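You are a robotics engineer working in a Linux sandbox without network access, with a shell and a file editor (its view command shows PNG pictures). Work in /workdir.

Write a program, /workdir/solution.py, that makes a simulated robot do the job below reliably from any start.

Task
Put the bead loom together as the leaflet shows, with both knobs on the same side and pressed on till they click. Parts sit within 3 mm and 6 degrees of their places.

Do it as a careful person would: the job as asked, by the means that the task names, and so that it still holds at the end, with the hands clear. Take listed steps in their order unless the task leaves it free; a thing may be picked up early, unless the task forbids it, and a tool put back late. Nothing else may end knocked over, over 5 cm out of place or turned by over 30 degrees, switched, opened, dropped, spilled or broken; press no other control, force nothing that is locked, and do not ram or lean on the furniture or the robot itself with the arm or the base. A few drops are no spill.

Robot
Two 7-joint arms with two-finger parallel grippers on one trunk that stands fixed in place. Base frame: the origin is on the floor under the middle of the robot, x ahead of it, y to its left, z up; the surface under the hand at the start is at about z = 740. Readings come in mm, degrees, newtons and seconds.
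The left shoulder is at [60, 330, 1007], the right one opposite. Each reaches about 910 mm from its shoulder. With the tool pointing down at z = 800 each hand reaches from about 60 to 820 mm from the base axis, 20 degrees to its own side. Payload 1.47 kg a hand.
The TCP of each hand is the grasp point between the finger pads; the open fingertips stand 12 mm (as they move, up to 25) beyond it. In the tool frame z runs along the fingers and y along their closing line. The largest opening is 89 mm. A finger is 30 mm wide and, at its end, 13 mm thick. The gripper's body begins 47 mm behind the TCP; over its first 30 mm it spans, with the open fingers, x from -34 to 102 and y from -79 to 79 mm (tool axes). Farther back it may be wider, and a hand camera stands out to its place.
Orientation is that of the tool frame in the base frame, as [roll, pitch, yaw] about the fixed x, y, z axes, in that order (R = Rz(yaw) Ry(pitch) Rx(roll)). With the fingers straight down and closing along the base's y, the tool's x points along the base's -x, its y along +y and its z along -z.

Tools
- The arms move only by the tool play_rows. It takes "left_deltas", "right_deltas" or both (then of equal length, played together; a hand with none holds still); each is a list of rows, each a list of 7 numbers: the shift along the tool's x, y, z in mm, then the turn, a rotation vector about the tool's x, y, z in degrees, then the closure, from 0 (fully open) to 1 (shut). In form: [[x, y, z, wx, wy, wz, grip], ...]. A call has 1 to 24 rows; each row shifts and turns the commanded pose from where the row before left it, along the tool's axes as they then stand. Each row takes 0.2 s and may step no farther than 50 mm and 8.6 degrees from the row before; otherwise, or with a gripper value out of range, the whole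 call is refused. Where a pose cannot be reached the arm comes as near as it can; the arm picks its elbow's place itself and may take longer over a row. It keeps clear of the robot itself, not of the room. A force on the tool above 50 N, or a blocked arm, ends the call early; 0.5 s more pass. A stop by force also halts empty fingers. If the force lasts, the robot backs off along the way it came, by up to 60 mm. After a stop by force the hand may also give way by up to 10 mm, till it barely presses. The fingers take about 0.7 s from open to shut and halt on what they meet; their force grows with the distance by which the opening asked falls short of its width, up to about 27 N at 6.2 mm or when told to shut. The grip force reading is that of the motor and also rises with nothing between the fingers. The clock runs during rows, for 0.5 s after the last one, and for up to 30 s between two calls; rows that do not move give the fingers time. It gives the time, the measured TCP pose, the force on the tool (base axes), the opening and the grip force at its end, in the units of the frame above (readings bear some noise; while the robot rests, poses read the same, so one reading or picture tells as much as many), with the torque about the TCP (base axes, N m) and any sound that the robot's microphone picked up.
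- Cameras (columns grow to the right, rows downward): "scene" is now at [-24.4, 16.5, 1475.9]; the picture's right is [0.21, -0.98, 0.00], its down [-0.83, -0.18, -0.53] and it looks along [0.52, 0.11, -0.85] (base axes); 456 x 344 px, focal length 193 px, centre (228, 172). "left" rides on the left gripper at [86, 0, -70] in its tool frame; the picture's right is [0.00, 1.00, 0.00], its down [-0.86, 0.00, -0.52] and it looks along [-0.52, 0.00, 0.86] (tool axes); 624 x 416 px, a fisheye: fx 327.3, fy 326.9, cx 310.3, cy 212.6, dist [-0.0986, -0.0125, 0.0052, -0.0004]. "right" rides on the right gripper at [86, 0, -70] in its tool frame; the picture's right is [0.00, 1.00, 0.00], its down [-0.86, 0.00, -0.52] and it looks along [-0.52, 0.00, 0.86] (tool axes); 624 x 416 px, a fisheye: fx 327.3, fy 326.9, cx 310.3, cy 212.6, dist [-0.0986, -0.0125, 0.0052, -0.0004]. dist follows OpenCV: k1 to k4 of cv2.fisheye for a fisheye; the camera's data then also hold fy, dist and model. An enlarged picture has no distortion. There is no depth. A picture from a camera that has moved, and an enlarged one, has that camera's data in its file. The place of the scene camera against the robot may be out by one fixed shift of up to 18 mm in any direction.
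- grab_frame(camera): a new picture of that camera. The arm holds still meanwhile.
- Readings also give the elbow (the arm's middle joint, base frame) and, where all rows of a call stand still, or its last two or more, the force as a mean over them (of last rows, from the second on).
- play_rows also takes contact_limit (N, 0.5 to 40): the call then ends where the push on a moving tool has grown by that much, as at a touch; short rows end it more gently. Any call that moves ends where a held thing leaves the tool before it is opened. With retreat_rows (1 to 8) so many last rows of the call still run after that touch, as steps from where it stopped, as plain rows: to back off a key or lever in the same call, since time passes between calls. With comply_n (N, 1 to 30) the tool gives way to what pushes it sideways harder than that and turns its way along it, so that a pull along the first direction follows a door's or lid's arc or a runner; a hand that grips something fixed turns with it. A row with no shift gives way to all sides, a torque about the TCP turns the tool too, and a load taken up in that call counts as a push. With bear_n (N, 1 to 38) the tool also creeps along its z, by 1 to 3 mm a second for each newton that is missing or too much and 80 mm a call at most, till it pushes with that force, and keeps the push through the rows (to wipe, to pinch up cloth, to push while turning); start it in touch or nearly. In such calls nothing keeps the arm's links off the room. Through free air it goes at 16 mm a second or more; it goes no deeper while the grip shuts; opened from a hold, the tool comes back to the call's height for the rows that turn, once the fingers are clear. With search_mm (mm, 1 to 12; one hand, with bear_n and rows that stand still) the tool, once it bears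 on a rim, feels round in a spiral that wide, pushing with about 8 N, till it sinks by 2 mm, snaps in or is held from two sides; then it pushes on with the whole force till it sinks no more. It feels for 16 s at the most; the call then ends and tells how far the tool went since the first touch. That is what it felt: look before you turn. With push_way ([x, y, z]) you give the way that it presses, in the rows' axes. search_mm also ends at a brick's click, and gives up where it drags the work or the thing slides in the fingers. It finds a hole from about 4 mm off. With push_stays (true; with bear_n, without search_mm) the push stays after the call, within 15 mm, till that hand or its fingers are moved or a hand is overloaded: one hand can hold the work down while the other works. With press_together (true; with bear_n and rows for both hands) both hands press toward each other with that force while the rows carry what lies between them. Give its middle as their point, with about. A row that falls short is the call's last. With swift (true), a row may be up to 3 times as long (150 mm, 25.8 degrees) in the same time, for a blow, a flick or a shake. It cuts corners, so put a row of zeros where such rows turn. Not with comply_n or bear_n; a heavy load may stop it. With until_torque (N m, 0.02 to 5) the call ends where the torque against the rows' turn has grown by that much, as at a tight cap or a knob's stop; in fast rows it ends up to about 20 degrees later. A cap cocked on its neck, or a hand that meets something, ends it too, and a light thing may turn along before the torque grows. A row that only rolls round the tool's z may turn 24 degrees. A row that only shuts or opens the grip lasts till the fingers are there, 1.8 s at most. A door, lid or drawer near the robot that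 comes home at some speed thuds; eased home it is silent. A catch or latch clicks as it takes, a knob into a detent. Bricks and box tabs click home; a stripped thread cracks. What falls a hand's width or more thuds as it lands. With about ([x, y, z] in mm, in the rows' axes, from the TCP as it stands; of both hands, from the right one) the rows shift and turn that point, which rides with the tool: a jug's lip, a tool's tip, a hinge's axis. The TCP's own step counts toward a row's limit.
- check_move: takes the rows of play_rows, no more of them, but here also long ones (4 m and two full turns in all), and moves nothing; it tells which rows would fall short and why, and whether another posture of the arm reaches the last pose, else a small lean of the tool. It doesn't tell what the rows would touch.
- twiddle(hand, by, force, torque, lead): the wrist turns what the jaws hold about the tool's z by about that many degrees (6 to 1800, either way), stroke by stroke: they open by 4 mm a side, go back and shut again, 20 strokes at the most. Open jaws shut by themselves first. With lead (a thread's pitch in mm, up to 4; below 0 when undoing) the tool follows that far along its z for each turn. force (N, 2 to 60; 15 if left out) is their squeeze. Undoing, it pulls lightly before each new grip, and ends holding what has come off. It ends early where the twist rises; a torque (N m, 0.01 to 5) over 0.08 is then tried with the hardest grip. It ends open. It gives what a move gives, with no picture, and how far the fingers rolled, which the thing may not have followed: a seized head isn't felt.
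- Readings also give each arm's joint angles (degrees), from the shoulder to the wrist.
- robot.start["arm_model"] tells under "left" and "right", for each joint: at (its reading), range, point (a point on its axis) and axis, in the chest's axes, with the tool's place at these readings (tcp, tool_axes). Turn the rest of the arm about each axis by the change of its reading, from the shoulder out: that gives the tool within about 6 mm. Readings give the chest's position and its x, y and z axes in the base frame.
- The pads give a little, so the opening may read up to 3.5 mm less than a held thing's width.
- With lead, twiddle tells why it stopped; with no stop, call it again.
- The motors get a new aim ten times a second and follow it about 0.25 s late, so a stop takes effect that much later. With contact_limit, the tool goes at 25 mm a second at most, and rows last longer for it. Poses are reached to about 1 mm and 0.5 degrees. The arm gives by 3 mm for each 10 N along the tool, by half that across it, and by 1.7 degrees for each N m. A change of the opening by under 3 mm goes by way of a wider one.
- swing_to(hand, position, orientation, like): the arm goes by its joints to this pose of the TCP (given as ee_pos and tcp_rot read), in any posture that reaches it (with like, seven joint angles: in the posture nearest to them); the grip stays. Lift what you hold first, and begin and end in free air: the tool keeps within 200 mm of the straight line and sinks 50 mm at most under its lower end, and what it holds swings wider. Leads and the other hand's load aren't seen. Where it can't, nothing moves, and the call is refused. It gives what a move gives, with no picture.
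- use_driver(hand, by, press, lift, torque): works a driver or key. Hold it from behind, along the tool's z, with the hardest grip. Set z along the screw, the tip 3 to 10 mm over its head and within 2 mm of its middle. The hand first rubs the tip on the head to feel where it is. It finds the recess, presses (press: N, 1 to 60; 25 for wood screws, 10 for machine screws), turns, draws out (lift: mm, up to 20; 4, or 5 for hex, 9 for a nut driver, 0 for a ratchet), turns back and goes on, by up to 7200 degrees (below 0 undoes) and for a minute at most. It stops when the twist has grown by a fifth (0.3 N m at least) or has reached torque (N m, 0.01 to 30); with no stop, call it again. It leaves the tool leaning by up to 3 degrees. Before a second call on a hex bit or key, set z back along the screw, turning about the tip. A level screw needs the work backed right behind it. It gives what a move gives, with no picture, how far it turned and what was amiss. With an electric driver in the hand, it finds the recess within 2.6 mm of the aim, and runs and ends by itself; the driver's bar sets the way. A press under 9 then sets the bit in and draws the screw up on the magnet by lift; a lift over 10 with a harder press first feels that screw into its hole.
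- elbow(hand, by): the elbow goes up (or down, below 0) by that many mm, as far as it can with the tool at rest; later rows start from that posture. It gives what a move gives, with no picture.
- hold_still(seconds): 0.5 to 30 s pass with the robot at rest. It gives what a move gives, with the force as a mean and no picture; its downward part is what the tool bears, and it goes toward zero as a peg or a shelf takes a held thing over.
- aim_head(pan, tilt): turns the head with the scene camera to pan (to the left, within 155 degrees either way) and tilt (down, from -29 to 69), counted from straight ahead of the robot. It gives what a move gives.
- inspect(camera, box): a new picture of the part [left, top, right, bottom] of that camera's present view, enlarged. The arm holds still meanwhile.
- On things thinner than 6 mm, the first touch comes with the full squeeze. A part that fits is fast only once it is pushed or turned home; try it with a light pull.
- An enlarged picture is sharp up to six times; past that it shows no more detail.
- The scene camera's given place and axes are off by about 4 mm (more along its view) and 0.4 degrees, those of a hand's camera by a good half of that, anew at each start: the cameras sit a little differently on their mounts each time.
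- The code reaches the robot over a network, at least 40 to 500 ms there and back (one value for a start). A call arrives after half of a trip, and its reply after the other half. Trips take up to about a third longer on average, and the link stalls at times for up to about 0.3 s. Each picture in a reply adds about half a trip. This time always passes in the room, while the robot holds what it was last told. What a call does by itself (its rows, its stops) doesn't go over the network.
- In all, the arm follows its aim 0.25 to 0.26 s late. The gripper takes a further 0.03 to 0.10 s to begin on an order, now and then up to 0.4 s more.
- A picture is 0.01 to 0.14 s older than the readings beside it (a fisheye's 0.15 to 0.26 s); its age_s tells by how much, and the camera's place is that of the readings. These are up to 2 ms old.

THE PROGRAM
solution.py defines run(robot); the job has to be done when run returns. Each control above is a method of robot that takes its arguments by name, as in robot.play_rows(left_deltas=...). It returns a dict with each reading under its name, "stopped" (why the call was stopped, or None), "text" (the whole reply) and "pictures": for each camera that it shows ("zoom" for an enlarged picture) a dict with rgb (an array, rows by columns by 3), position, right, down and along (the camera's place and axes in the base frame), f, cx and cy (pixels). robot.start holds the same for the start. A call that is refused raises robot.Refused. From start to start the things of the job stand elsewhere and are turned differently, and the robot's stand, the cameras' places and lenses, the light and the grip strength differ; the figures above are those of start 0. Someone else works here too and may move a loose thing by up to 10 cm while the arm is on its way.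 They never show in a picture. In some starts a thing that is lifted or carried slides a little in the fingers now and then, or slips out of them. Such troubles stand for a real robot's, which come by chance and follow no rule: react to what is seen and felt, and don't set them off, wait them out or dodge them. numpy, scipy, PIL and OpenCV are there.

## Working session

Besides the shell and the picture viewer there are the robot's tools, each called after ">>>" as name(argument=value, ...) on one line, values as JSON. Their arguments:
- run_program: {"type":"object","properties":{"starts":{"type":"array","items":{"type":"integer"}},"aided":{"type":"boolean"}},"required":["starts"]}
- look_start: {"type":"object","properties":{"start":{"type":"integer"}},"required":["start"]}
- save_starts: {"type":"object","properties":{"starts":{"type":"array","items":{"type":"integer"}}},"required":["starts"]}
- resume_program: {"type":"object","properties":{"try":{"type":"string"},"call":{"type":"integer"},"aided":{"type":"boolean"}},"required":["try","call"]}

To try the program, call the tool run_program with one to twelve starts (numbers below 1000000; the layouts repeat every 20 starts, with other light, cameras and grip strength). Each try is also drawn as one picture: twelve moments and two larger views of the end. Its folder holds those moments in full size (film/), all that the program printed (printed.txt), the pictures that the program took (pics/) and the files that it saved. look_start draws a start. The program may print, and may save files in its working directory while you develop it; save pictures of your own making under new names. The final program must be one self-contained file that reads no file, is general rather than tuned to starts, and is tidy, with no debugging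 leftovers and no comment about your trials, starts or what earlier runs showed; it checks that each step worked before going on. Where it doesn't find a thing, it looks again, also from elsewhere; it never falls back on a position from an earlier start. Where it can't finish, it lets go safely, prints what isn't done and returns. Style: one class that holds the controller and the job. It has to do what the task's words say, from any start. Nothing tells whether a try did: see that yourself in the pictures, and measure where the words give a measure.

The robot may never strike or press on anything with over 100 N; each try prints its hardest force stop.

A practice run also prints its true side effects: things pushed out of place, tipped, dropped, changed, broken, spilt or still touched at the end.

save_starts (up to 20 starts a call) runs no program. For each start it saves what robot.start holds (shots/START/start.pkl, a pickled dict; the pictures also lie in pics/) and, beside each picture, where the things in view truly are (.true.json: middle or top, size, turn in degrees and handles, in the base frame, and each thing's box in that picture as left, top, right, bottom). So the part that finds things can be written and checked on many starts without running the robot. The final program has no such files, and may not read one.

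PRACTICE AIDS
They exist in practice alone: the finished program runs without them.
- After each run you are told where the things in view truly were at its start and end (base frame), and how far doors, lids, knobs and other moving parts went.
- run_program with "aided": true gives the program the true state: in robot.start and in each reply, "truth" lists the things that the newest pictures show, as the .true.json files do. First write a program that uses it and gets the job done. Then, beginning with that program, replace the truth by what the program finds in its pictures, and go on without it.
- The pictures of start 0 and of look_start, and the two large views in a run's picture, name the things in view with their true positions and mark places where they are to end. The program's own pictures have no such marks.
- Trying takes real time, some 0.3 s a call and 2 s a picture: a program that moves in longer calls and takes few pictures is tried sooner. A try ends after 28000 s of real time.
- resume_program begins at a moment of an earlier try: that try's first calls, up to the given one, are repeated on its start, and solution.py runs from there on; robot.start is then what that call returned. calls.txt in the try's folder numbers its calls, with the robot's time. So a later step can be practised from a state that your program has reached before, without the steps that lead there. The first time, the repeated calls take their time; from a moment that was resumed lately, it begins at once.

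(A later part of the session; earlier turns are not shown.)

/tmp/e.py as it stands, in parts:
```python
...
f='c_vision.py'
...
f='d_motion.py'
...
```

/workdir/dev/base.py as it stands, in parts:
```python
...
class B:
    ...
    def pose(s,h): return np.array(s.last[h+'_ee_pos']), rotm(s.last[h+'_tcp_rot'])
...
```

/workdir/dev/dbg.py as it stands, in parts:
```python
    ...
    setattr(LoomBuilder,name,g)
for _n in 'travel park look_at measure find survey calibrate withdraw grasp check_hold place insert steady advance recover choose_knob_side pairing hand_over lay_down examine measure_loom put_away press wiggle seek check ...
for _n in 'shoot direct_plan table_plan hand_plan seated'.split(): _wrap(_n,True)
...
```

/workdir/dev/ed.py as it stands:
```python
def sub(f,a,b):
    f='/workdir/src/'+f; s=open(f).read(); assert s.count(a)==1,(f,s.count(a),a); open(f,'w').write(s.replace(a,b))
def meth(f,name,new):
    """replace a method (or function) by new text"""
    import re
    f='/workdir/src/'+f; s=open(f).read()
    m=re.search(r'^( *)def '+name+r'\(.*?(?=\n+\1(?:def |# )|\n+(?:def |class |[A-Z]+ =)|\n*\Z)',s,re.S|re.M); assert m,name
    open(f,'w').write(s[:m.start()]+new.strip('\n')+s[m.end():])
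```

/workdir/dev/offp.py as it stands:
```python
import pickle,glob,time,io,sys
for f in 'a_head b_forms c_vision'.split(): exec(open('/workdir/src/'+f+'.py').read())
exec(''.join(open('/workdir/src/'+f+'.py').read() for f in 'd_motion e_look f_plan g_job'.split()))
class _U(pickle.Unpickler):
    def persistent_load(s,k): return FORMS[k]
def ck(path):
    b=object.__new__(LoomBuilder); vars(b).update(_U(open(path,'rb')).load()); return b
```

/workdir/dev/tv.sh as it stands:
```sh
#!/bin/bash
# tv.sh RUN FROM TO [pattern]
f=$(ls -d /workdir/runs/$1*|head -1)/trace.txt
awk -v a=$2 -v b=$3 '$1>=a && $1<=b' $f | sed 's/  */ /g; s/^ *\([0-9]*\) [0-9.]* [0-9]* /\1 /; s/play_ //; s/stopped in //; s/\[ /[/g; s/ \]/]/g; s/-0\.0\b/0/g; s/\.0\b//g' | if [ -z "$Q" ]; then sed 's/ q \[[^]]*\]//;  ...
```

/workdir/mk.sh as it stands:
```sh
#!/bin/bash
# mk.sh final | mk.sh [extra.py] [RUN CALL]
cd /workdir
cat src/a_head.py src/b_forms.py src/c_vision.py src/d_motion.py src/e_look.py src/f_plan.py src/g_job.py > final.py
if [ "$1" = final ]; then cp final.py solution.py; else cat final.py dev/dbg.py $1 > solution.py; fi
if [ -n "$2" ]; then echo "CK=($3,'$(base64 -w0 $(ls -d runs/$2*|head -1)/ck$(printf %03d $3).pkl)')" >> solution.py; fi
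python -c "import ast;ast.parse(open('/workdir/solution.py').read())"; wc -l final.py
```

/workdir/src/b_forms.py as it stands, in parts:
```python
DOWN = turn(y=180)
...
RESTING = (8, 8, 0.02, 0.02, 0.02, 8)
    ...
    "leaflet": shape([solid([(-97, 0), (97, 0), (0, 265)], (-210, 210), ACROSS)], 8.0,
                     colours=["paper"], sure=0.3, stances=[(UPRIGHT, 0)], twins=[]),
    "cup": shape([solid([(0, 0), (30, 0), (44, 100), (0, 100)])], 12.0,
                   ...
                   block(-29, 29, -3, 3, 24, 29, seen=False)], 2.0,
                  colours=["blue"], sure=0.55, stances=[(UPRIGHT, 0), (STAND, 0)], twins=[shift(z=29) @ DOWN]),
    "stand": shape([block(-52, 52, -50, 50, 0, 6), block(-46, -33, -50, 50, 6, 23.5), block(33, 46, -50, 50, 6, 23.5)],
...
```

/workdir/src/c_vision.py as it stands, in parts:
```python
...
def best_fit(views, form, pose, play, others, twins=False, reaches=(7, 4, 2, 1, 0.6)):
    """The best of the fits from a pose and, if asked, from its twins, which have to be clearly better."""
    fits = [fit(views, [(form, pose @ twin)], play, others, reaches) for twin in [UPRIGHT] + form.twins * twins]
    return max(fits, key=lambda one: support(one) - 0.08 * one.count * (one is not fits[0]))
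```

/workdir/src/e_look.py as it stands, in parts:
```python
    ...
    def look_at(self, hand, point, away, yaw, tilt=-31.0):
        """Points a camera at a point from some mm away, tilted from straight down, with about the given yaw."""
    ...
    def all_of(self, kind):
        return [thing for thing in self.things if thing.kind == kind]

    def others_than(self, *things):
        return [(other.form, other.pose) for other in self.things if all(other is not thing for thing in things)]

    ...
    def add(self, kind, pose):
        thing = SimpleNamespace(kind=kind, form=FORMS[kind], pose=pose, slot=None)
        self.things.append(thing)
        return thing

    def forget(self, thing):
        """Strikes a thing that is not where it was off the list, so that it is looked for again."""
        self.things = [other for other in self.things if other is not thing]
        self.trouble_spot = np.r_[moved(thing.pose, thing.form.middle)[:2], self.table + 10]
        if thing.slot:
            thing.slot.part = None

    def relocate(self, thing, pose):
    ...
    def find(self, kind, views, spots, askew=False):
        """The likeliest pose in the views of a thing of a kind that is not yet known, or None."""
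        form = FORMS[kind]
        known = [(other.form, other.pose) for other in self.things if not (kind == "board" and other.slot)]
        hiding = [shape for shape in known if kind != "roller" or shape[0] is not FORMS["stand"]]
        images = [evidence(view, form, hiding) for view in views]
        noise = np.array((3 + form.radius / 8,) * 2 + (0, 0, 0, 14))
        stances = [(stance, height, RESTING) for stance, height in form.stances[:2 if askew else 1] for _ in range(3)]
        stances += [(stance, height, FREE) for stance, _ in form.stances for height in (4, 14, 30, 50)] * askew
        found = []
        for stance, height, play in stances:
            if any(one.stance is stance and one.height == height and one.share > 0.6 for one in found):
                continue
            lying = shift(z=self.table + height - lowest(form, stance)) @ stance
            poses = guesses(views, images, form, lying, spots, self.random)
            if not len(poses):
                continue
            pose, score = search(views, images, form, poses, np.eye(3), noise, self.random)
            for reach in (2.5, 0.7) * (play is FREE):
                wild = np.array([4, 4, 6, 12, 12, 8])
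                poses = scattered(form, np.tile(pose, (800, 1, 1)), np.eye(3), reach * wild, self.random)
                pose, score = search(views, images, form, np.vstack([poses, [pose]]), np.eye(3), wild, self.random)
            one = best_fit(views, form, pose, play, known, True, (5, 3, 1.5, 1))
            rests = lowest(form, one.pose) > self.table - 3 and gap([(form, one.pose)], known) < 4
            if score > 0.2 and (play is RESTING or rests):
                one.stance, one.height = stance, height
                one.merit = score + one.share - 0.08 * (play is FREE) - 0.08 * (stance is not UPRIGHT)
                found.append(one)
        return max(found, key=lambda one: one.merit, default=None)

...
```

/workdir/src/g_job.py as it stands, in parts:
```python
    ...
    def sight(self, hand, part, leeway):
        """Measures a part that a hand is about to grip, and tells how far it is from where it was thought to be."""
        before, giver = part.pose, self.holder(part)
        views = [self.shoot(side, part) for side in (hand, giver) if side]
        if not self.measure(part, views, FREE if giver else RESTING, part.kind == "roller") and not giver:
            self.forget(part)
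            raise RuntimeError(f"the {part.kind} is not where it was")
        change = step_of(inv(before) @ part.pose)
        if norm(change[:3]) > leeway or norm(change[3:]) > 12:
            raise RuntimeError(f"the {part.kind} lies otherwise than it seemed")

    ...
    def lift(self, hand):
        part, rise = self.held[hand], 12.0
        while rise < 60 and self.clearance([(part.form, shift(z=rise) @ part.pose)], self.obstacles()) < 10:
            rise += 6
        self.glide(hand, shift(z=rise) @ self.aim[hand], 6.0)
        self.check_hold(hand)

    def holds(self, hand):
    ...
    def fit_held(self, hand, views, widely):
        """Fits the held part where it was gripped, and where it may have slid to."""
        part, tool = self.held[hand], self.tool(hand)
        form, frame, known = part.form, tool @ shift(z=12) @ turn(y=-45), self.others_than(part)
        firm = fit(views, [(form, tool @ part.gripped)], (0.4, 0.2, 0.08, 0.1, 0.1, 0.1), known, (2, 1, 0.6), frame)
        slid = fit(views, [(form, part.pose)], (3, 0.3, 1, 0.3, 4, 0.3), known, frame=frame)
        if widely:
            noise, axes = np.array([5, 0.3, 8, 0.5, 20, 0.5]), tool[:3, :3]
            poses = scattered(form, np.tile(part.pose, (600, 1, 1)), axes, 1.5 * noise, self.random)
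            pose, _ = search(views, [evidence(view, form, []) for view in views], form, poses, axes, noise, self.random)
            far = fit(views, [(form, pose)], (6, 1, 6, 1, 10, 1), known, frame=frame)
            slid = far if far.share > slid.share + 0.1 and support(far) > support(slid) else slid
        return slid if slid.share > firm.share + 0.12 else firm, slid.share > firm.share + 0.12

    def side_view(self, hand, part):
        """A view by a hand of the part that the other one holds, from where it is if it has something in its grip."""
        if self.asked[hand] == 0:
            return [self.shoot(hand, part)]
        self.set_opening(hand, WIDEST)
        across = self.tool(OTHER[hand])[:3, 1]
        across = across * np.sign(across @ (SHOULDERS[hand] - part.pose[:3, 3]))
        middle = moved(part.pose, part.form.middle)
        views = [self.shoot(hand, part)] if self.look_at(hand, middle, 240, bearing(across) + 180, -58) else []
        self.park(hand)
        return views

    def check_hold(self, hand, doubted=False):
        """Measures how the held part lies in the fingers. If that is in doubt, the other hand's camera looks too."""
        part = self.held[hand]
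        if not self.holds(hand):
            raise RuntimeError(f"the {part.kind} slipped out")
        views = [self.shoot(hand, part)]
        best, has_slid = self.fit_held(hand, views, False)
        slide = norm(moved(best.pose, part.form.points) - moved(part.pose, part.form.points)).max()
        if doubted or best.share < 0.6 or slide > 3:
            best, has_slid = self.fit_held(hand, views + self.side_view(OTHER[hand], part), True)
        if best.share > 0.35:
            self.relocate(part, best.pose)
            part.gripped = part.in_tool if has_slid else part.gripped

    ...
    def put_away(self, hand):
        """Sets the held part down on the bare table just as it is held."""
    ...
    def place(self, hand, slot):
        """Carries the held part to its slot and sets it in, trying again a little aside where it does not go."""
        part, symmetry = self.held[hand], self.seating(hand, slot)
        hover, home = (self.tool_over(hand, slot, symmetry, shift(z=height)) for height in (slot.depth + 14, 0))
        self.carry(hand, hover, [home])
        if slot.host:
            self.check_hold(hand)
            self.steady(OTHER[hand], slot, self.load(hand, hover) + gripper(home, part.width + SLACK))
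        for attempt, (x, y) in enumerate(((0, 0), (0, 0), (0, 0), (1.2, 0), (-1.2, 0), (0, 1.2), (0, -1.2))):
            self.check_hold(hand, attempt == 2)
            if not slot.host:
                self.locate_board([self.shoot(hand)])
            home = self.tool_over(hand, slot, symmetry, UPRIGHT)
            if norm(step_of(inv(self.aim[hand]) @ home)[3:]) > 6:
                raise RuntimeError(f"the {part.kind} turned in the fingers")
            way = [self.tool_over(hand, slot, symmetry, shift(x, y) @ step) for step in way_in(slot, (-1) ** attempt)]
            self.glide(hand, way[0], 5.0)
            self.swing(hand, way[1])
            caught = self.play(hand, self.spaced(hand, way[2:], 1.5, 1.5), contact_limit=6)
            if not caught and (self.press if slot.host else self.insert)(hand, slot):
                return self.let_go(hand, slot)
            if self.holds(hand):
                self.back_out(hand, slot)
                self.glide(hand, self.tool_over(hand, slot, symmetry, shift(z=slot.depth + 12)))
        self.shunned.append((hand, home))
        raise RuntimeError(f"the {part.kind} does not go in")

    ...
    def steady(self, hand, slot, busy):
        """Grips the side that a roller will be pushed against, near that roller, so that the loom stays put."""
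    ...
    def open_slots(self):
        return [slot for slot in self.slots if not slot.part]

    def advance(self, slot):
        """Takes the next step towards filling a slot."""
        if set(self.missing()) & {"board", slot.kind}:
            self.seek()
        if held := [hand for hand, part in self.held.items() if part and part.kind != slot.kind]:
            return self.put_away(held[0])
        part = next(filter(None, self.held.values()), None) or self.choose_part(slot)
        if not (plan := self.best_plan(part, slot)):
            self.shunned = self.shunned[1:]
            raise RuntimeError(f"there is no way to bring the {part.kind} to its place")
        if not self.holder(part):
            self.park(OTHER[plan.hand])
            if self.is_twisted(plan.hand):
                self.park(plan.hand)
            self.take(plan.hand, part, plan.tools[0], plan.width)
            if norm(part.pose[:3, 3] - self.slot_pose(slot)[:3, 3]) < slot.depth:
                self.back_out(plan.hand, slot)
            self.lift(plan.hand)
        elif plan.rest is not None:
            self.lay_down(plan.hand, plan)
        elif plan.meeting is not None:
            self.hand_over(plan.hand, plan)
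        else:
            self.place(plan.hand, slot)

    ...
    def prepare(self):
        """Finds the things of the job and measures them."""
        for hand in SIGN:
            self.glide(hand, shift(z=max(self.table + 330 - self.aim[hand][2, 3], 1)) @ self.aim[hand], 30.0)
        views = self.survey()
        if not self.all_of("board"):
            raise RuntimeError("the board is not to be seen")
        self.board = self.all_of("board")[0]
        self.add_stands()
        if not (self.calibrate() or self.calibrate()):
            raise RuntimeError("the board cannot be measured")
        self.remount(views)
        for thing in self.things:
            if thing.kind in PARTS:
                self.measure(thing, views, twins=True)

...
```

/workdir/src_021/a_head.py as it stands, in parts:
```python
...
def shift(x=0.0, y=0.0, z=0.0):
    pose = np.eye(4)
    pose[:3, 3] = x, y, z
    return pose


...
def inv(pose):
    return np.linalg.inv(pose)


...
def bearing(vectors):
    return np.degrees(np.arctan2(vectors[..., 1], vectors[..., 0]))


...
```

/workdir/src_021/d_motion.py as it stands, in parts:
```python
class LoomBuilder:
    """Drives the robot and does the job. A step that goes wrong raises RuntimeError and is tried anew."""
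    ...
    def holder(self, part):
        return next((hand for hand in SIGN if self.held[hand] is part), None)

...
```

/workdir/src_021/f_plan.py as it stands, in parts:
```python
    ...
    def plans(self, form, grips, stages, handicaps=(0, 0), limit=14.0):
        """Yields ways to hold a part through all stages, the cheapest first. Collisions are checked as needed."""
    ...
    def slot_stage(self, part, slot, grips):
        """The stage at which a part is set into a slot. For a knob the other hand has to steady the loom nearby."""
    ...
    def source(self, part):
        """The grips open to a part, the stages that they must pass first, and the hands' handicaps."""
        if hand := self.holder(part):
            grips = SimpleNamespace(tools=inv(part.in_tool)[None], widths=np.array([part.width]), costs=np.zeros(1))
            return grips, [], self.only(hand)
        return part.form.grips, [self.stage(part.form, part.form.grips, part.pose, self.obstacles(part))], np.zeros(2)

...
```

```bash
cd /workdir; python - <<'E'
exec(open('/workdir/dev/ed.py').read())
sub('g_job.py','''        return slid if slid.share > firm.share + 0.12 else firm, slid.share > firm.share + 0.12
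''','''        firm.anchor, slid.anchor = part.gripped, inv(tool) @ slid.pose
        return slid if slid.share > firm.share + 0.12 else firm
''')
sub('g_job.py','''"""Fits the held part where it was gripped, and where it may have slid to."""''','''"""Fits the held part where it was gripped, or, if that is clearly better, where it may have slid to."""''')
sub('g_job.py','best, has_slid = self.fit_held(hand, views, False)','best = self.fit_held(hand, views, False)')
sub('g_job.py','best, has_slid = self.fit_held(hand, views + ','best = self.fit_held(hand, views + ')
sub('g_job.py','part.gripped = part.in_tool if has_slid else part.gripped','part.gripped = best.anchor')
sub('g_job.py','self.look_at(hand, middle, 240,','self.look_at(hand, middle, 290,')
E
sed -i "s/'travel park look_at measure/'side_view travel park look_at measure/" dev/dbg.py
cat > dev/x_side.py <<'E'
_ch=LoomBuilder.check_hold; _seen=set()
def _c(self,hand,doubted=False):
    import inspect as _i
    part=self.held[hand]
    inplace=any(f.function=='place' for f in _i.stack()[:4])
    if inplace and id(part) not in _seen:
        _seen.add(id(part)); _ch(self,hand); doubted=True
    return _ch(self,hand,doubted)
LoomBuilder.check_hold=_c
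E
./mk.sh dev/x_side.py
```

```text
1620 final.py
```

>>> run_program(starts=[11], aided=true)

```text
start 11: the program ran to its end; ended at 850 s after 392 calls; force stops 0; side effects: none; picture: runs/022_start11/film.png
truly, at the start (base frame, mm): loom board middle [397.0, -157.0, 747.0], turned -99.0 degrees; loom side middle [544.0, -141.0, 778.0], turned -91.0 degrees; warp roller middle [505.0, -411.0, 761.0], turned -99.0 degrees; warp comb middle [412.0, 59.0, 755.0], turned 92.0 degrees; loom side middle [604.0, -143.0, 778.0], turned -91.0 degrees; warp roller middle [496.0, -470.0, 761.0], turned -99.0 degrees; warp comb middle [428.0, 211.0, 755.0], turned -144.0 degrees; sealed bead pot middle [646.0, 154.0, 757.0], turned -168.0 degrees; roller knob middle [552.0, -328.0, 749.0], turned -114.0 degrees; roller knob middle [397.0, -392.0, 749.0], turned 152.0 degrees; side rest middle [574.0, -142.0, 752.0], turned -91.0 degrees; roller cradle middle [506.0, -440.0, 751.0], turned -99.0 degrees; loom leaflet middle [822.0, -198.0, 873.0], turned -106.0 degrees
truly, at the end (base frame, mm): loom board middle [396.0, -156.0, 747.0], turned -99.0 degrees; loom side middle [359.0, -150.0, 781.0], turned -99.0 degrees; warp roller middle [419.0, -39.0, 791.0], turned 81.0 degrees; warp comb middle [412.0, 59.0, 755.0], turned 92.0 degrees; loom side middle [434.0, -161.0, 781.0], turned -99.0 degrees; warp roller middle [383.0, -274.0, 791.0], turned 81.0 degrees; warp comb middle [382.0, -245.0, 813.0], turned 81.0 degrees; sealed bead pot middle [396.0, -156.0, 761.0], turned 116.0 degrees; roller knob middle [468.0, -46.0, 791.0], turned -99.0 degrees; roller knob middle [432.0, -282.0, 791.0], turned 81.0 degrees; side rest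 middle [574.0, -142.0, 752.0], turned -91.0 degrees; roller cradle middle [506.0, -442.0, 751.0], turned -100.0 degrees
there is no way to bring the comb to its place
there is no way to bring the comb to its place
there is no way to bring the comb to its place
there is no way to bring the comb to its place
there is no way to bring the comb to its place
there is no way to bring the comb to its place
there is no way to bring the comb to its place
there is no way to bring the comb to its place
there is no way to bring the comb to its place
there is no way to bring the comb to its place
py", line 1609, in build
    self.assemble()
    ~~~~~~~~~~~~~^^
  File "solution.py", line 1572, in assemble
    self.check_loom() if self.in_doubt else self.advance(self.open_slots()[0])
                                            ~~~~~~~~~~~~^^^^^^^^^^^^^^^^^^^^^^
  File "solution.py", line 1719, in _f
    return _fill(self,slot)
  File "solution.py", line 1686, in g
    _depth[0]-=1; tr('!',name,e); raise
                  ~~^^^^^^^^^^^^
  File "solution.py", line 1629, in tr
    _CAP[0]=0; raise KeyboardInterrupt('cpu')
               ^^^^^^^^^^^^^^^^^^^^^^^^^^^^^^
KeyboardInterrupt: cpu

clock 850.1 cpu 510 calls 392
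```

```bash
cd /workdir; ls runs/022_start11/ck*; W=190 dev/tv.sh 022 0 999 '< check_hold\|! \|< side_v\|_plan\|insert' | sed 's/<[^>]*>//g' | cut -c1-130 | uniq | head -90
```

```text
runs/022_start11/ck083.pkl
runs/022_start11/ck095.pkl
runs/022_start11/ck114.pkl
runs/022_start11/ck128.pkl
runs/022_start11/ck150.pkl
runs/022_start11/ck161.pkl
runs/022_start11/ck185.pkl
runs/022_start11/ck197.pkl
runs/022_start11/ck217.pkl
runs/022_start11/ck229.pkl
runs/022_start11/ck251.pkl
runs/022_start11/ck264.pkl
runs/022_start11/ck303.pkl
runs/022_start11/ck315.pkl
runs/022_start11/ck355.pkl
runs/022_start11/ck369.pkl
runs/022_start11/ck391.pkl
runs/022_start11/ck392.pkl
83 , ) 
95 err[-0.7 0.4 0.6] yaw -168/142.7 tilt 0
95 ,) 
99 err[0.5 0.5 0.3] yaw 116/66.2 tilt 0
106 < side_view [view#21] 
106 err[0.5 0.3 0.1] yaw 116/66.2 tilt 0
109 > insert left slot:pot
110 < insert True 
114 , ) 
128 err[0.8 -1. 0.7] yaw -91/-91.4 tilt 0
128 ,) 
131 err[0.4 -1.6 0.7] yaw -99/-99.4 tilt 0
140 < side_view [view#30] 
140 err[0.5 -1.1 0.1] yaw -99/-99.3 tilt 0
143 > insert right slot:side
146 < insert True 
150 , ) 
161 err[-0.6 0.2 0.4] yaw -92/-91.9 tilt 0
161 ,) 
164 err[0.1 0.1 0.7] yaw -99/-99 tilt 0
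177 < side_view [view#39] 
177 err[0.2 0.2 1.] yaw -99/-98.9 tilt 0
180 > insert right slot:side
181 < insert True 
185 , ) 
197 err[0.7 -0.4 0.5] yaw -99/170.6 tilt 90
197 ,) 
201 err[-0.2 0.6 0.3] yaw 81/-9.2 tilt 90
208 < side_view [] 
208 err[-0.2 0.7 0.3] yaw 81/-9.2 tilt 90
212 > insert right slot:roller
213 < insert True 
217 , ) 
229 err[0.5 -0.9 1.3] yaw -100/170.3 tilt 90
229 ,) 
233 err[0.5 0.7 0.3] yaw 81/-8.9 tilt 91
242 < side_view [view#56] 
242 err[0.7 0.5 0.6] yaw 81/-9.1 tilt 91
246 > insert right slot:roller
247 < insert True 
251 , ) 
264 err[0.4 -3.9 -0.1] yaw 153/-81.5 tilt 0
264 ,) 
268 err[0.3 -2.4 2.7] yaw 79/-99.1 tilt 88
277 < side_view [view#65] 
277 err[0.4 -0.8 1.5] yaw 79/-99.5 tilt 88
289 err[0.5 -0.8 1.5] yaw 79/-99.5 tilt 88
303 , ) 
315 err[-0.7 0.4 0.3] yaw -114/13.6 tilt 0
315 ,) 
319 err[0.2 -0.3 -0.2] yaw -98/80.6 tilt 90
328 < side_view [view#77] 
328 err[0.5 -0.2 0.1] yaw -98/80.7 tilt 90
340 err[0.7 -0.3 0.] yaw -98/80.6 tilt 90
355 , ) 
369 err[-0.7 0.7 0.3] yaw -144/-54.3 tilt 0
369 ,) 
373 err[0.7 0.6 0.1] yaw 82/171.6 tilt 0
382 < side_view [view#89] 
382 err[0.5 -0.5 -0.1] yaw 82/171.6 tilt 0
386 > insert left slot:comb
387 < insert True 
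391 ! advance there is no way to bring the comb to its place
392 ! advance there is no way to bring the comb to its place
```

View /workdir/runs/022_start11/film.png

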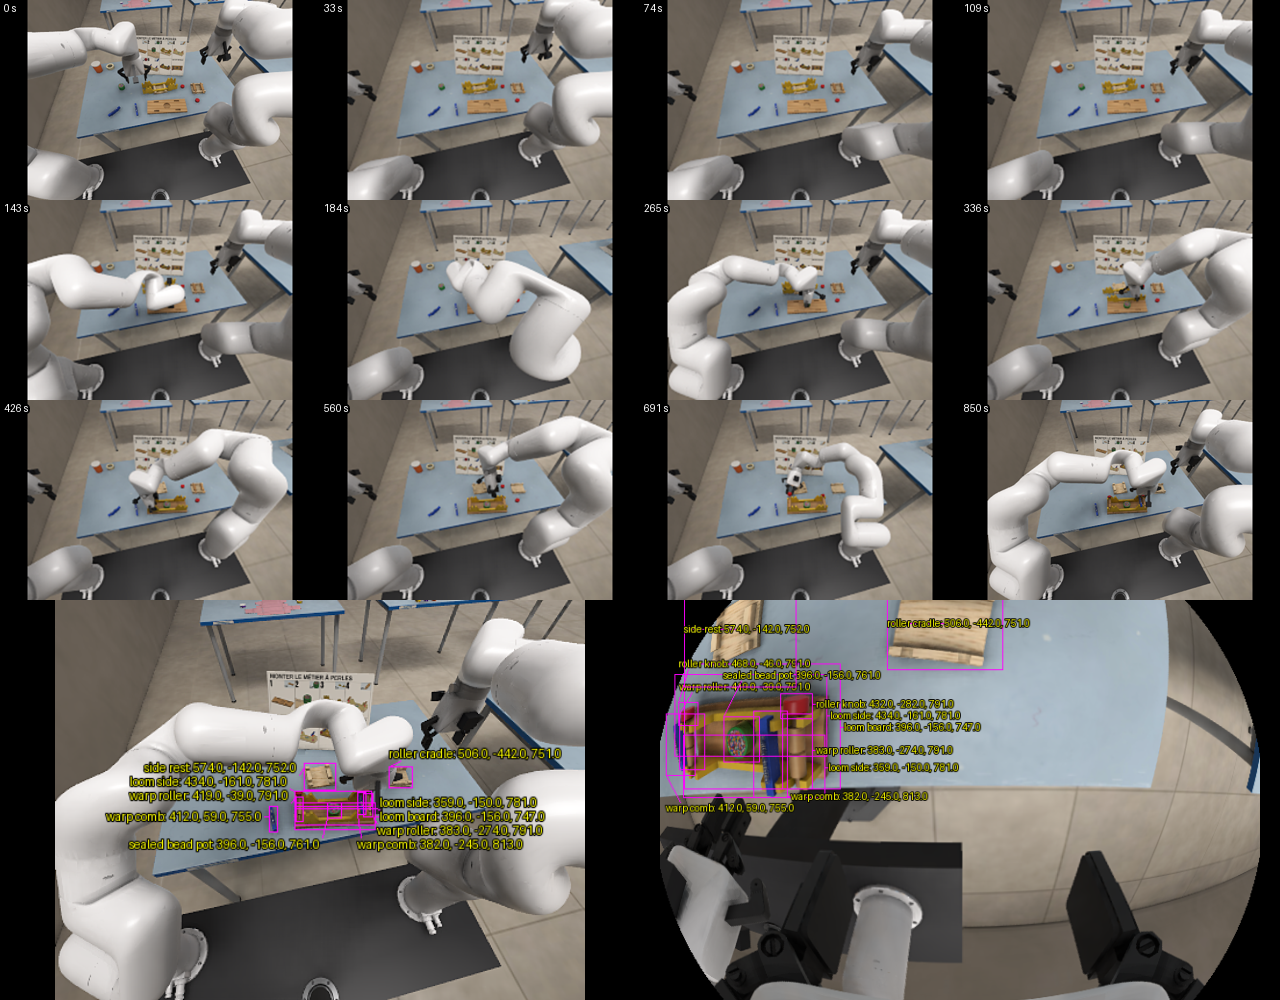

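```bash
cd /workdir; cat > /tmp/p.py <<'E'
exec(open('/workdir/dev/offp.py').read())
np.set_printoptions(precision=1,suppress=True,linewidth=200)
b=ck('runs/022_start11/ck391.pkl')
for t in b.things: print(t.kind,t.pose[:3,3],round(bearing(t.pose[:,0])),bool(t.slot))
slot=b.open_slots()[0]; part=[t for t in b.all_of('comb') if not t.slot][0]
grips,stages,h=b.source(part); home=b.slot_stage(part,slot,grips)
print(np.isfinite(stages[0].costs).sum(),np.isfinite(home.costs).sum(), len(grips.tools))
print(next(b.plans(part.form,grips,stages),None))
p=next(b.plans(part.form,grips,[home]),None); print(p)
print(stages[0].checked.sum(),home.checked.sum(),b.table, b.shunned)
E
python /tmp/p.py; W=200 dev/tv.sh 022 387 391 | head -20
```

```text
cup [905.4 354.2 740.4] -91 False
board [ 395.9 -156.9  740.4] -99 False
pot [ 395.9 -156.9  744.4] -99 True
side [ 358.4 -148.7  754.4] -99 True
side [ 433.5 -162.8  754.4] -99 True
knob [459.8 -45.9 791.1] -103 True
knob [ 423.  -282.   791.3] -103 True
comb [ 382.  -246.1  798.5] -9 True
comb [411.6  59.4 769.4] 3 False
roller [ 377.5 -274.9  791.3] -9 True
roller [414.3 -38.8 791.1] -9 True
leaflet [ 827.6 -201.7  740.4] -106 False
stand [ 575.8 -140.7  740.4] -92 False
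stand [ 504.4 -445.3  740.4] 171 False
1176 3590 4320
namespace(cost=np.float64(-0.35157999055629263), hand='right', width=np.int64(12), grip=array([[ 1. ,  0. ,  0. ,  0. ],
       [ 0. ,  1. ,  0. ,  0. ],
       [ 0. ,  0. ,  1. , -1.2],
       [ 0. ,  0. ,  0. ,  1. ]]), rest=None, meeting=None, tools=[array([[  1. ,   0. ,   0. , 411.6],
       [  0. ,  -1. ,  -0. ,  59.4],
       [  0. ,   0. ,  -1. , 770.6],
       [  0. ,   0. ,   0. ,   1. ]])])
namespace(cost=np.float64(0.325812643001897), hand='left', width=np.int64(12), grip=array([[-1. ,  0. ,  0. , -0. ],
       [ 0. ,  1. ,  0. ,  0. ],
       [-0. ,  0. , -1. , 32.7],
       [ 0. ,  0. ,  0. ,  1. ]]), rest=None, meeting=None, tools=[array([[  1. ,  -0.2,  -0. , 409.8],
       [ -0.2,  -1. ,  -0. , -67.6],
       [ -0. ,   0. ,  -1. , 831.1],
       [  0. ,   0. ,   0. ,   1. ]])])
1 10 740.4146469378693 []
387 . left 5 cont3 [382.7 -244.6 831.5] [-179.8 15. 171.2] F [1. 0.9 0.5] w 11.9 STOP row 5 (left hand): the force on the tool changed by as much as w 
387 < insert True 
387 > withdraw left
388 . left 1 [382.6 -244.6 831.5] [-179.8 15. 171.2] F [-0.6 -0.7 -0.8] w 25.1 kr49.5 kr49.6 [396, -156]
389 . left 5 [371.7 -242.9 875.] [-179.7 15.1 171.3] F [0.4 0.7 0.3] w 25.1 
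390 < shoot view#91 
391 < shoot view#92 
391 > measure_loom [view#91,view#92]
391 fit fit(0.86,1238)<395.9 -156.9 740.4|0 -0.1 -98.9>
391 < measure_loom True board<395.9 -156.9 740.4|0 -0.1 -98.9>err[-0.1 -0.9 0.4] yaw -99/-98.9 tilt 0
391 fit fit(0.98,260)<382.6 -244.4 798.1|0 0.1 -8.9>
391 fit fit(0.60,268)<382.8 -244.5 804.8|0.1 -0.1 -8.8>
391 < seated 0.98 comb
391 > advance slot:comb<-90.3 0 58|0 0 90>
391 > pairing [slot:comb<-90.3 0 58|0 0 90>]
391 < pairing [[comb<411.6 59.4 769.4|180 0 2.8>],19.20] 
391 ! advance there is no way to bring the comb to its place
391 > recover
391 > withdraw left
```

```bash
cd /workdir; python - <<'E'
exec(open('/workdir/dev/ed.py').read())
sub('b_forms.py','twins=[shift(z=29) @ DOWN])','twins=[])')
sub('e_look.py','one = best_fit(views, form, pose, play, known, True, (5, 3, 1.5, 1))','one = best_fit(views, form, pose, play, known, askew or kind == "roller", (5, 3, 1.5, 1))')
meth('e_look.py','measure','''
    def measure(self, thing, views, play=RESTING):
        """Fits a thing near its pose, takes the fit over if the pictures bear it out, and tells whether they do."""
        form, others, twins = thing.form, self.others_than(thing), thing.kind == "roller"
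        best = best_fit(views, form, thing.pose, play, others, twins)
        for x, y in ((6, 0), (-6, 0), (0, 6), (0, -6)):
            if best.share < form.sure + 0.2:
                again = best_fit(views, form, shift(x, y) @ thing.pose, play, others, twins, (4, 2, 1, 0.6))
                best = again if again.share > best.share + 0.06 else best
        if best.share > form.sure:
            self.relocate(thing, best.pose)
        return best.share > form.sure
''')
sub('g_job.py','FREE if giver else RESTING, part.kind == "roller")','FREE if giver else RESTING)')
sub('g_job.py','self.measure(thing, views, twins=True)','self.measure(thing, views)')
sub('g_job.py','''            self.shunned = self.shunned[1:]
''','''            self.shunned = self.shunned[1:]
            self.put_away(hand) if (hand := self.holder(part)) else self.forget(part)
''')
sub('g_job.py','''            self.check_hold(hand)
            self.steady(''','''            self.check_hold(hand, True)
            self.steady(''')
sub('g_job.py','self.check_hold(hand, attempt == 2)','self.check_hold(hand, attempt in (1, 4))')
E
./mk.sh
```

```text
1621 final.py
```

>>> run_program(starts=[21,22,23,25,26,28], aided=true)

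```text
start 21: the program ran to its end; ended at 939 s after 457 calls; force stops 0; side effects: none; picture: runs/023_start21/film.png
truly, at the start (base frame, mm): loom board middle [467.0, -75.0, 747.0], turned -87.0 degrees; loom side middle [571.0, -59.0, 778.0], turned -90.0 degrees; warp roller middle [531.0, -284.0, 761.0], turned -95.0 degrees; warp comb middle [639.0, 215.0, 755.0], turned 121.0 degrees; loom side middle [631.0, -59.0, 778.0], turned -90.0 degrees; warp roller middle [526.0, -344.0, 761.0], turned -95.0 degrees; warp comb middle [462.0, 153.0, 755.0], turned -69.0 degrees; sealed bead pot middle [423.0, 282.0, 757.0], turned 8.0 degrees; roller knob middle [364.0, 9.0, 749.0], turned -145.0 degrees; roller knob middle [506.0, -467.0, 749.0], turned -36.0 degrees; roller cradle middle [534.0, -313.0, 751.0], turned -95.0 degrees; side rest middle [601.0, -59.0, 752.0], turned -90.0 degrees; loom leaflet middle [802.0, -110.0, 873.0], turned -101.0 degrees
truly, at the end (base frame, mm): loom board middle [466.0, -77.0, 747.0], turned -88.0 degrees; loom side middle [428.0, -78.0, 781.0], turned -88.0 degrees; warp roller middle [457.0, 42.0, 791.0], turned -88.0 degrees; warp comb middle [463.0, 13.0, 813.0], turned 92.0 degrees; loom side middle [504.0, -76.0, 781.0], turned -88.0 degrees; warp roller middle [465.0, -196.0, 791.0], turned -88.0 degrees; warp comb middle [470.0, -167.0, 813.0], turned -88.0 degrees; sealed bead pot middle [467.0, -76.0, 761.0], turned -5.0 degrees; roller knob middle [408.0, 40.0, 791.0], turned -88.0 degrees; roller knob middle [415.0, -198.0, 791.0], turned 92.0 degrees; roller cradle middle [535.0, -313.0, 751.0], turned -95.0 degrees
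the right hand was stopped on its way: stopped in row 24 (right hand): the held thing left the tool; the commanded pose is now the measured one
All parts are in
clock 939.4 cpu 167 calls 457

start 22: the program ran to its end; ended at 785 s after 400 calls; force stops 0; side effects: none; picture: runs/023_start22/film.png
truly, at the start (base frame, mm): loom board middle [367.0, 3.0, 747.0], turned -100.0 degrees; loom side middle [524.0, 18.0, 778.0], turned -84.0 degrees; warp roller middle [532.0, -237.0, 761.0], turned -88.0 degrees; warp comb middle [462.0, 240.0, 755.0], turned 0.0 degrees; loom side middle [583.0, 24.0, 778.0], turned -84.0 degrees; warp roller middle [535.0, -297.0, 761.0], turned -88.0 degrees; warp comb middle [521.0, 259.0, 755.0], turned -3.0 degrees; sealed bead pot middle [502.0, 381.0, 757.0], turned 7.0 degrees; roller knob middle [427.0, -188.0, 749.0], turned 52.0 degrees; roller knob middle [319.0, -215.0, 749.0], turned 125.0 degrees; roller cradle middle [539.0, -266.0, 751.0], turned -88.0 degrees; side rest middle [553.0, 21.0, 752.0], turned -84.0 degrees; loom leaflet middle [733.0, 92.0, 873.0], turned -91.0 degrees
truly, at the end (base frame, mm): loom board middle [367.0, 4.0, 747.0], turned -100.0 degrees; loom side middle [329.0, 11.0, 781.0], turned -100.0 degrees; warp roller middle [352.0, -114.0, 791.0], turned 80.0 degrees; warp comb middle [381.0, 93.0, 813.0], turned 80.0 degrees; loom side middle [404.0, -2.0, 781.0], turned -100.0 degrees; warp roller middle [392.0, 121.0, 791.0], turned 81.0 degrees; warp comb middle [352.0, -85.0, 813.0], turned 80.0 degrees; sealed bead pot middle [367.0, 4.0, 761.0], turned -175.0 degrees; roller knob middle [441.0, 113.0, 791.0], turned -99.0 degrees; roller knob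 middle [400.0, -122.0, 791.0], turned -100.0 degrees; roller cradle middle [539.0, -268.0, 751.0], turned -89.0 degrees
the left hand was stopped on its way: stopped in row 11 (left hand): the held thing left the tool; the commanded pose is now the measured one
All parts are in
clock 785.0 cpu 138 calls 400

start 23: the program ran to its end; ended at 810 s after 435 calls; force stops 0; side effects: none; picture: runs/023_start23/film.png
truly, at the start (base frame, mm): loom board middle [430.0, 103.0, 747.0], turned -82.0 degrees; loom side middle [544.0, 4.0, 778.0], turned -91.0 degrees; warp roller middle [533.0, -175.0, 761.0], turned -92.0 degrees; warp comb middle [552.0, 242.0, 755.0], turned -148.0 degrees; loom side middle [604.0, 3.0, 778.0], turned -91.0 degrees; warp roller middle [531.0, -235.0, 761.0], turned -92.0 degrees; warp comb middle [747.0, 250.0, 755.0], turned 77.0 degrees; sealed bead pot middle [609.0, 428.0, 757.0], turned 149.0 degrees; roller knob middle [398.0, -285.0, 749.0], turned -102.0 degrees; roller knob middle [537.0, -289.0, 749.0], turned 86.0 degrees; roller cradle middle [537.0, -204.0, 751.0], turned -92.0 degrees; side rest middle [574.0, 3.0, 752.0], turned -91.0 degrees
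truly, at the end (base frame, mm): loom board middle [426.0, 105.0, 747.0], turned -81.0 degrees; loom side middle [464.0, 111.0, 781.0], turned -81.0 degrees; warp roller middle [439.0, -13.0, 791.0], turned -81.0 degrees; warp comb middle [412.0, 194.0, 813.0], turned -81.0 degrees; loom side middle [389.0, 99.0, 781.0], turned -81.0 degrees; warp roller middle [404.0, 222.0, 791.0], turned -81.0 degrees; warp comb middle [440.0, 16.0, 813.0], turned 99.0 degrees; sealed bead pot middle [427.0, 105.0, 761.0], turned 144.0 degrees; roller knob middle [391.0, -21.0, 791.0], turned -81.0 degrees; roller knob middle [355.0, 214.0, 791.0], turned 99.0 degrees; roller cradle middle [538.0, -207.0, 751.0], turned -94.0 degrees
the knob is not where it was
the knob lies otherwise than it seemed
the knob lies otherwise than it seemed
All parts are in
clock 810.2 cpu 158 calls 435

start 25: the program ran to its end; ended at 858 s after 448 calls; force stops 0; side effects: none; picture: runs/023_start25/film.png
truly, at the start (base frame, mm): loom board middle [480.0, -50.0, 747.0], turned -90.0 degrees; loom side middle [632.0, 38.0, 778.0], turned -99.0 degrees; warp roller middle [577.0, -289.0, 761.0], turned -63.0 degrees; warp comb middle [569.0, 195.0, 755.0], turned -11.0 degrees; loom side middle [691.0, 28.0, 778.0], turned -99.0 degrees; warp roller middle [605.0, -342.0, 761.0], turned -63.0 degrees; warp comb middle [396.0, 46.0, 755.0], turned -171.0 degrees; sealed bead pot middle [484.0, 232.0, 757.0], turned 151.0 degrees; roller knob middle [454.0, -242.0, 749.0], turned -93.0 degrees; roller knob middle [384.0, -353.0, 749.0], turned 160.0 degrees; side rest middle [661.0, 33.0, 752.0], turned -99.0 degrees; roller cradle middle [596.0, -312.0,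 751.0], turned -63.0 degrees
truly, at the end (base frame, mm): loom board middle [480.0, -47.0, 747.0], turned -90.0 degrees; loom side middle [442.0, -48.0, 781.0], turned 90.0 degrees; warp roller middle [476.0, -167.0, 791.0], turned -89.0 degrees; warp comb middle [480.0, 42.0, 813.0], turned 90.0 degrees; loom side middle [519.0, -47.0, 781.0], turned -90.0 degrees; warp roller middle [474.0, 71.0, 791.0], turned -90.0 degrees; warp comb middle [481.0, -138.0, 813.0], turned -90.0 degrees; sealed bead pot middle [481.0, -47.0, 761.0], turned 132.0 degrees; roller knob middle [427.0, -167.0, 791.0], turned 91.0 degrees; roller knob middle [425.0, 71.0, 791.0], turned 90.0 degrees; roller cradle middle [595.0, -312.0, 751.0], turned -63.0 degrees
the roller lies otherwise than it seemed
the knob is not where it was
All parts are in
clock 857.8 cpu 186 calls 448

start 26: the program ran to its end; ended at 868 s after 384 calls; force stops 0; side effects: none; picture: runs/023_start26/film.png
truly, at the start (base frame, mm): loom board middle [495.0, 3.0, 747.0], turned -77.0 degrees; loom side middle [621.0, -48.0, 778.0], turned -88.0 degrees; warp roller middle [522.0, -306.0, 761.0], turned -104.0 degrees; warp comb middle [483.0, 371.0, 755.0], turned -38.0 degrees; loom side middle [681.0, -46.0, 778.0], turned -88.0 degrees; warp roller middle [507.0, -364.0, 761.0], turned -104.0 degrees; warp comb middle [546.0, 269.0, 755.0], turned -123.0 degrees; sealed bead pot middle [410.0, 238.0, 757.0], turned -100.0 degrees; roller knob middle [474.0, -231.0, 749.0], turned -133.0 degrees; roller knob middle [626.0, -287.0, 749.0], turned 53.0 degrees; roller cradle middle [520.0, -335.0, 751.0], turned -104.0 degrees; side rest middle [651.0, -47.0, 752.0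], turned -88.0 degrees
truly, at the end (base frame, mm): loom board middle [496.0, 5.0, 747.0], turned -77.0 degrees; loom side middle [459.0, -4.0, 781.0], turned -77.0 degrees; warp roller middle [465.0, 119.0, 791.0], turned -77.0 degrees; warp comb middle [515.0, -84.0, 813.0], turned 103.0 degrees; loom side middle [533.0, 13.0, 781.0], turned -77.0 degrees; warp roller middle [517.0, -113.0, 791.0], turned -78.0 degrees; warp comb middle [477.0, 92.0, 813.0], turned -77.0 degrees; sealed bead pot middle [496.0, 5.0, 761.0], turned -136.0 degrees; roller knob middle [469.0, -123.0, 791.0], turned 102.0 degrees; roller knob middle [416.0, 108.0, 791.0], turned 103.0 degrees; roller cradle middle [520.0, -335.0, 751.0], turned -104.0 degrees
All parts are in
clock 867.5 cpu 124 calls 384

start 28: the program ran to its end; ended at 680 s after 362 calls; force stops 0; side effects: none; picture: runs/023_start28/film.png
truly, at the start (base frame, mm): loom board middle [460.0, 14.0, 747.0], turned -97.0 degrees; loom side middle [600.0, 77.0, 778.0], turned -94.0 degrees; warp roller middle [600.0, -267.0, 761.0], turned -129.0 degrees; warp comb middle [367.0, 161.0, 755.0], turned 179.0 degrees; loom side middle [660.0, 73.0, 778.0], turned -94.0 degrees; warp roller middle [562.0, -314.0, 761.0], turned -129.0 degrees; warp comb middle [460.0, 269.0, 755.0], turned -110.0 degrees; sealed bead pot middle [594.0, 283.0, 757.0], turned -134.0 degrees; roller knob middle [332.0, -218.0, 749.0], turned -142.0 degrees; roller knob middle [346.0, 8.0, 749.0], turned 14.0 degrees; side rest middle [630.0, 75.0, 752.0], turned -94.0 degrees; roller cradle middle [586.0, -294.0, 751.0], turned -129.0 degrees; loom leaflet middle [805.0, 39.0, 873.0], turned -88.0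 degrees
truly, at the end (base frame, mm): loom board middle [461.0, 12.0, 747.0], turned -96.0 degrees; loom side middle [423.0, 15.0, 781.0], turned -96.0 degrees; warp roller middle [468.0, 130.0, 791.0], turned -96.0 degrees; warp comb middle [452.0, -78.0, 813.0], turned 84.0 degrees; loom side middle [499.0, 7.0, 781.0], turned -96.0 degrees; warp roller middle [443.0, -106.0, 791.0], turned -96.0 degrees; warp comb middle [471.0, 101.0, 813.0], turned -96.0 degrees; sealed bead pot middle [461.0, 11.0, 761.0], turned -150.0 degrees; roller knob middle [419.0, 136.0, 791.0], turned -96.0 degrees; roller knob middle [394.0, -101.0, 791.0], turned -96.0 degrees; roller cradle middle [585.0, -294.0, 751.0], turned -128.0 degrees
All parts are in
clock 680.3 cpu 124 calls 362
```

```bash
cd /workdir; ls runs/023_start21 | grep -v '^v\|^ck'; tail -3 runs/023_start21/calls.txt; for r in 21 22 23 25 26 28; do echo == $r; W=150 dev/tv.sh 023_start$r 0 999 '! adv\|> seek\|> examine\|> side_view\|> lay_d\|> hand_o\|insert False\|> wiggle\|HEARD\|> put_aw\|> check_loom\|REFUSED' | sed 's/<[^>]*>//g' | tr '\n' ';' | sed 's/ right/ R/g; s/ left/ L/g'; echo; done
```

```text
calls.txt
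film
film.png
pics
printed.txt
solution.py
trace.txt
455 929.0 s inspect
456 934.5 s check_move
457 939.4 s play_rows
== 21
124 > wiggle L slot:side 3;152 > wiggle R slot:side 3;178 > wiggle R slot:roller 3;180 > wiggle R slot:roller 3;181 < insert False ;184 > side_view L roller;236 ! advance the R hand was stopped on its way: row 24 (right hand): the held thing L the tool; the commanded pose is now the measured one;238 > seek;250 > examine knob ;280 > side_view R knob;305 HEARD play_rows ['heard: snap'];329 > lay_down L plan(left,2.4,w32,grip,);355 > side_view L knob;381 HEARD play_rows ['heard: snap'];443 > check_loom;
== 22
95 ! advance the L hand was stopped on its way: row 11 (left hand): the held thing L the tool; the commanded pose is now the measured one;97 > check_loom;135 > wiggle L slot:side 3;163 > wiggle R slot:side 3;216 > side_view L roller;248 > side_view L knob;274 HEARD play_rows ['heard: snap'];298 > side_view L knob;323 HEARD play_rows ['heard: snap'];382 > check_loom;
== 23
83 > wiggle L slot:pot 3;107 > side_view L side;120 > wiggle R slot:side 3;122 > wiggle R slot:side 3;123 < insert False ;126 > side_view L side;138 > wiggle R slot:side 3;162 > wiggle R slot:side 3;223 ! advance the knob is not where it was;224 > seek;235 > examine knob ;256 ! advance the knob lies otherwise than it seemed;264 ! advance the knob lies otherwise than it seemed;280 > side_view L knob;303 HEARD play_rows ['heard: snap'];331 > side_view L knob;354 HEARD play_rows ['heard: snap'];405 > side_view R comb;422 > check_loom;
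== 25
110 > wiggle R slot:side 3;135 > wiggle R slot:side 3;162 > wiggle R slot:roller 3;164 > wiggle R slot:roller 3;165 < insert False ;168 > side_view L roller;187 ! advance the roller lies otherwise than it seemed;225 > side_view L knob;257 HEARD play_rows ['heard: snap'];271 ! advance the knob is not where it was;271 > seek;283 > examine knob ;312 > side_view L knob;338 HEARD play_rows ['heard: snap'];368 > wiggle L slot:comb 3;369 < insert False ;372 > side_view R comb;399 > lay_down L plan(left,0.1,w12,grip,);430 > check_loom;
== 26
110 > wiggle R slot:side 3;134 > wiggle R slot:side 3;205 > side_view L knob;236 HEARD play_rows ['heard: snap'];265 > side_view R knob;290 HEARD play_rows ['heard: snap'];324 > side_view R comb;365 > check_loom;
== 28
106 > wiggle L slot:side 3;130 > wiggle L slot:side 3;201 > side_view L knob;225 HEARD play_rows ['heard: snap'];250 > side_view L knob;285 HEARD play_rows ['heard: snap'];347 > check_loom;
```

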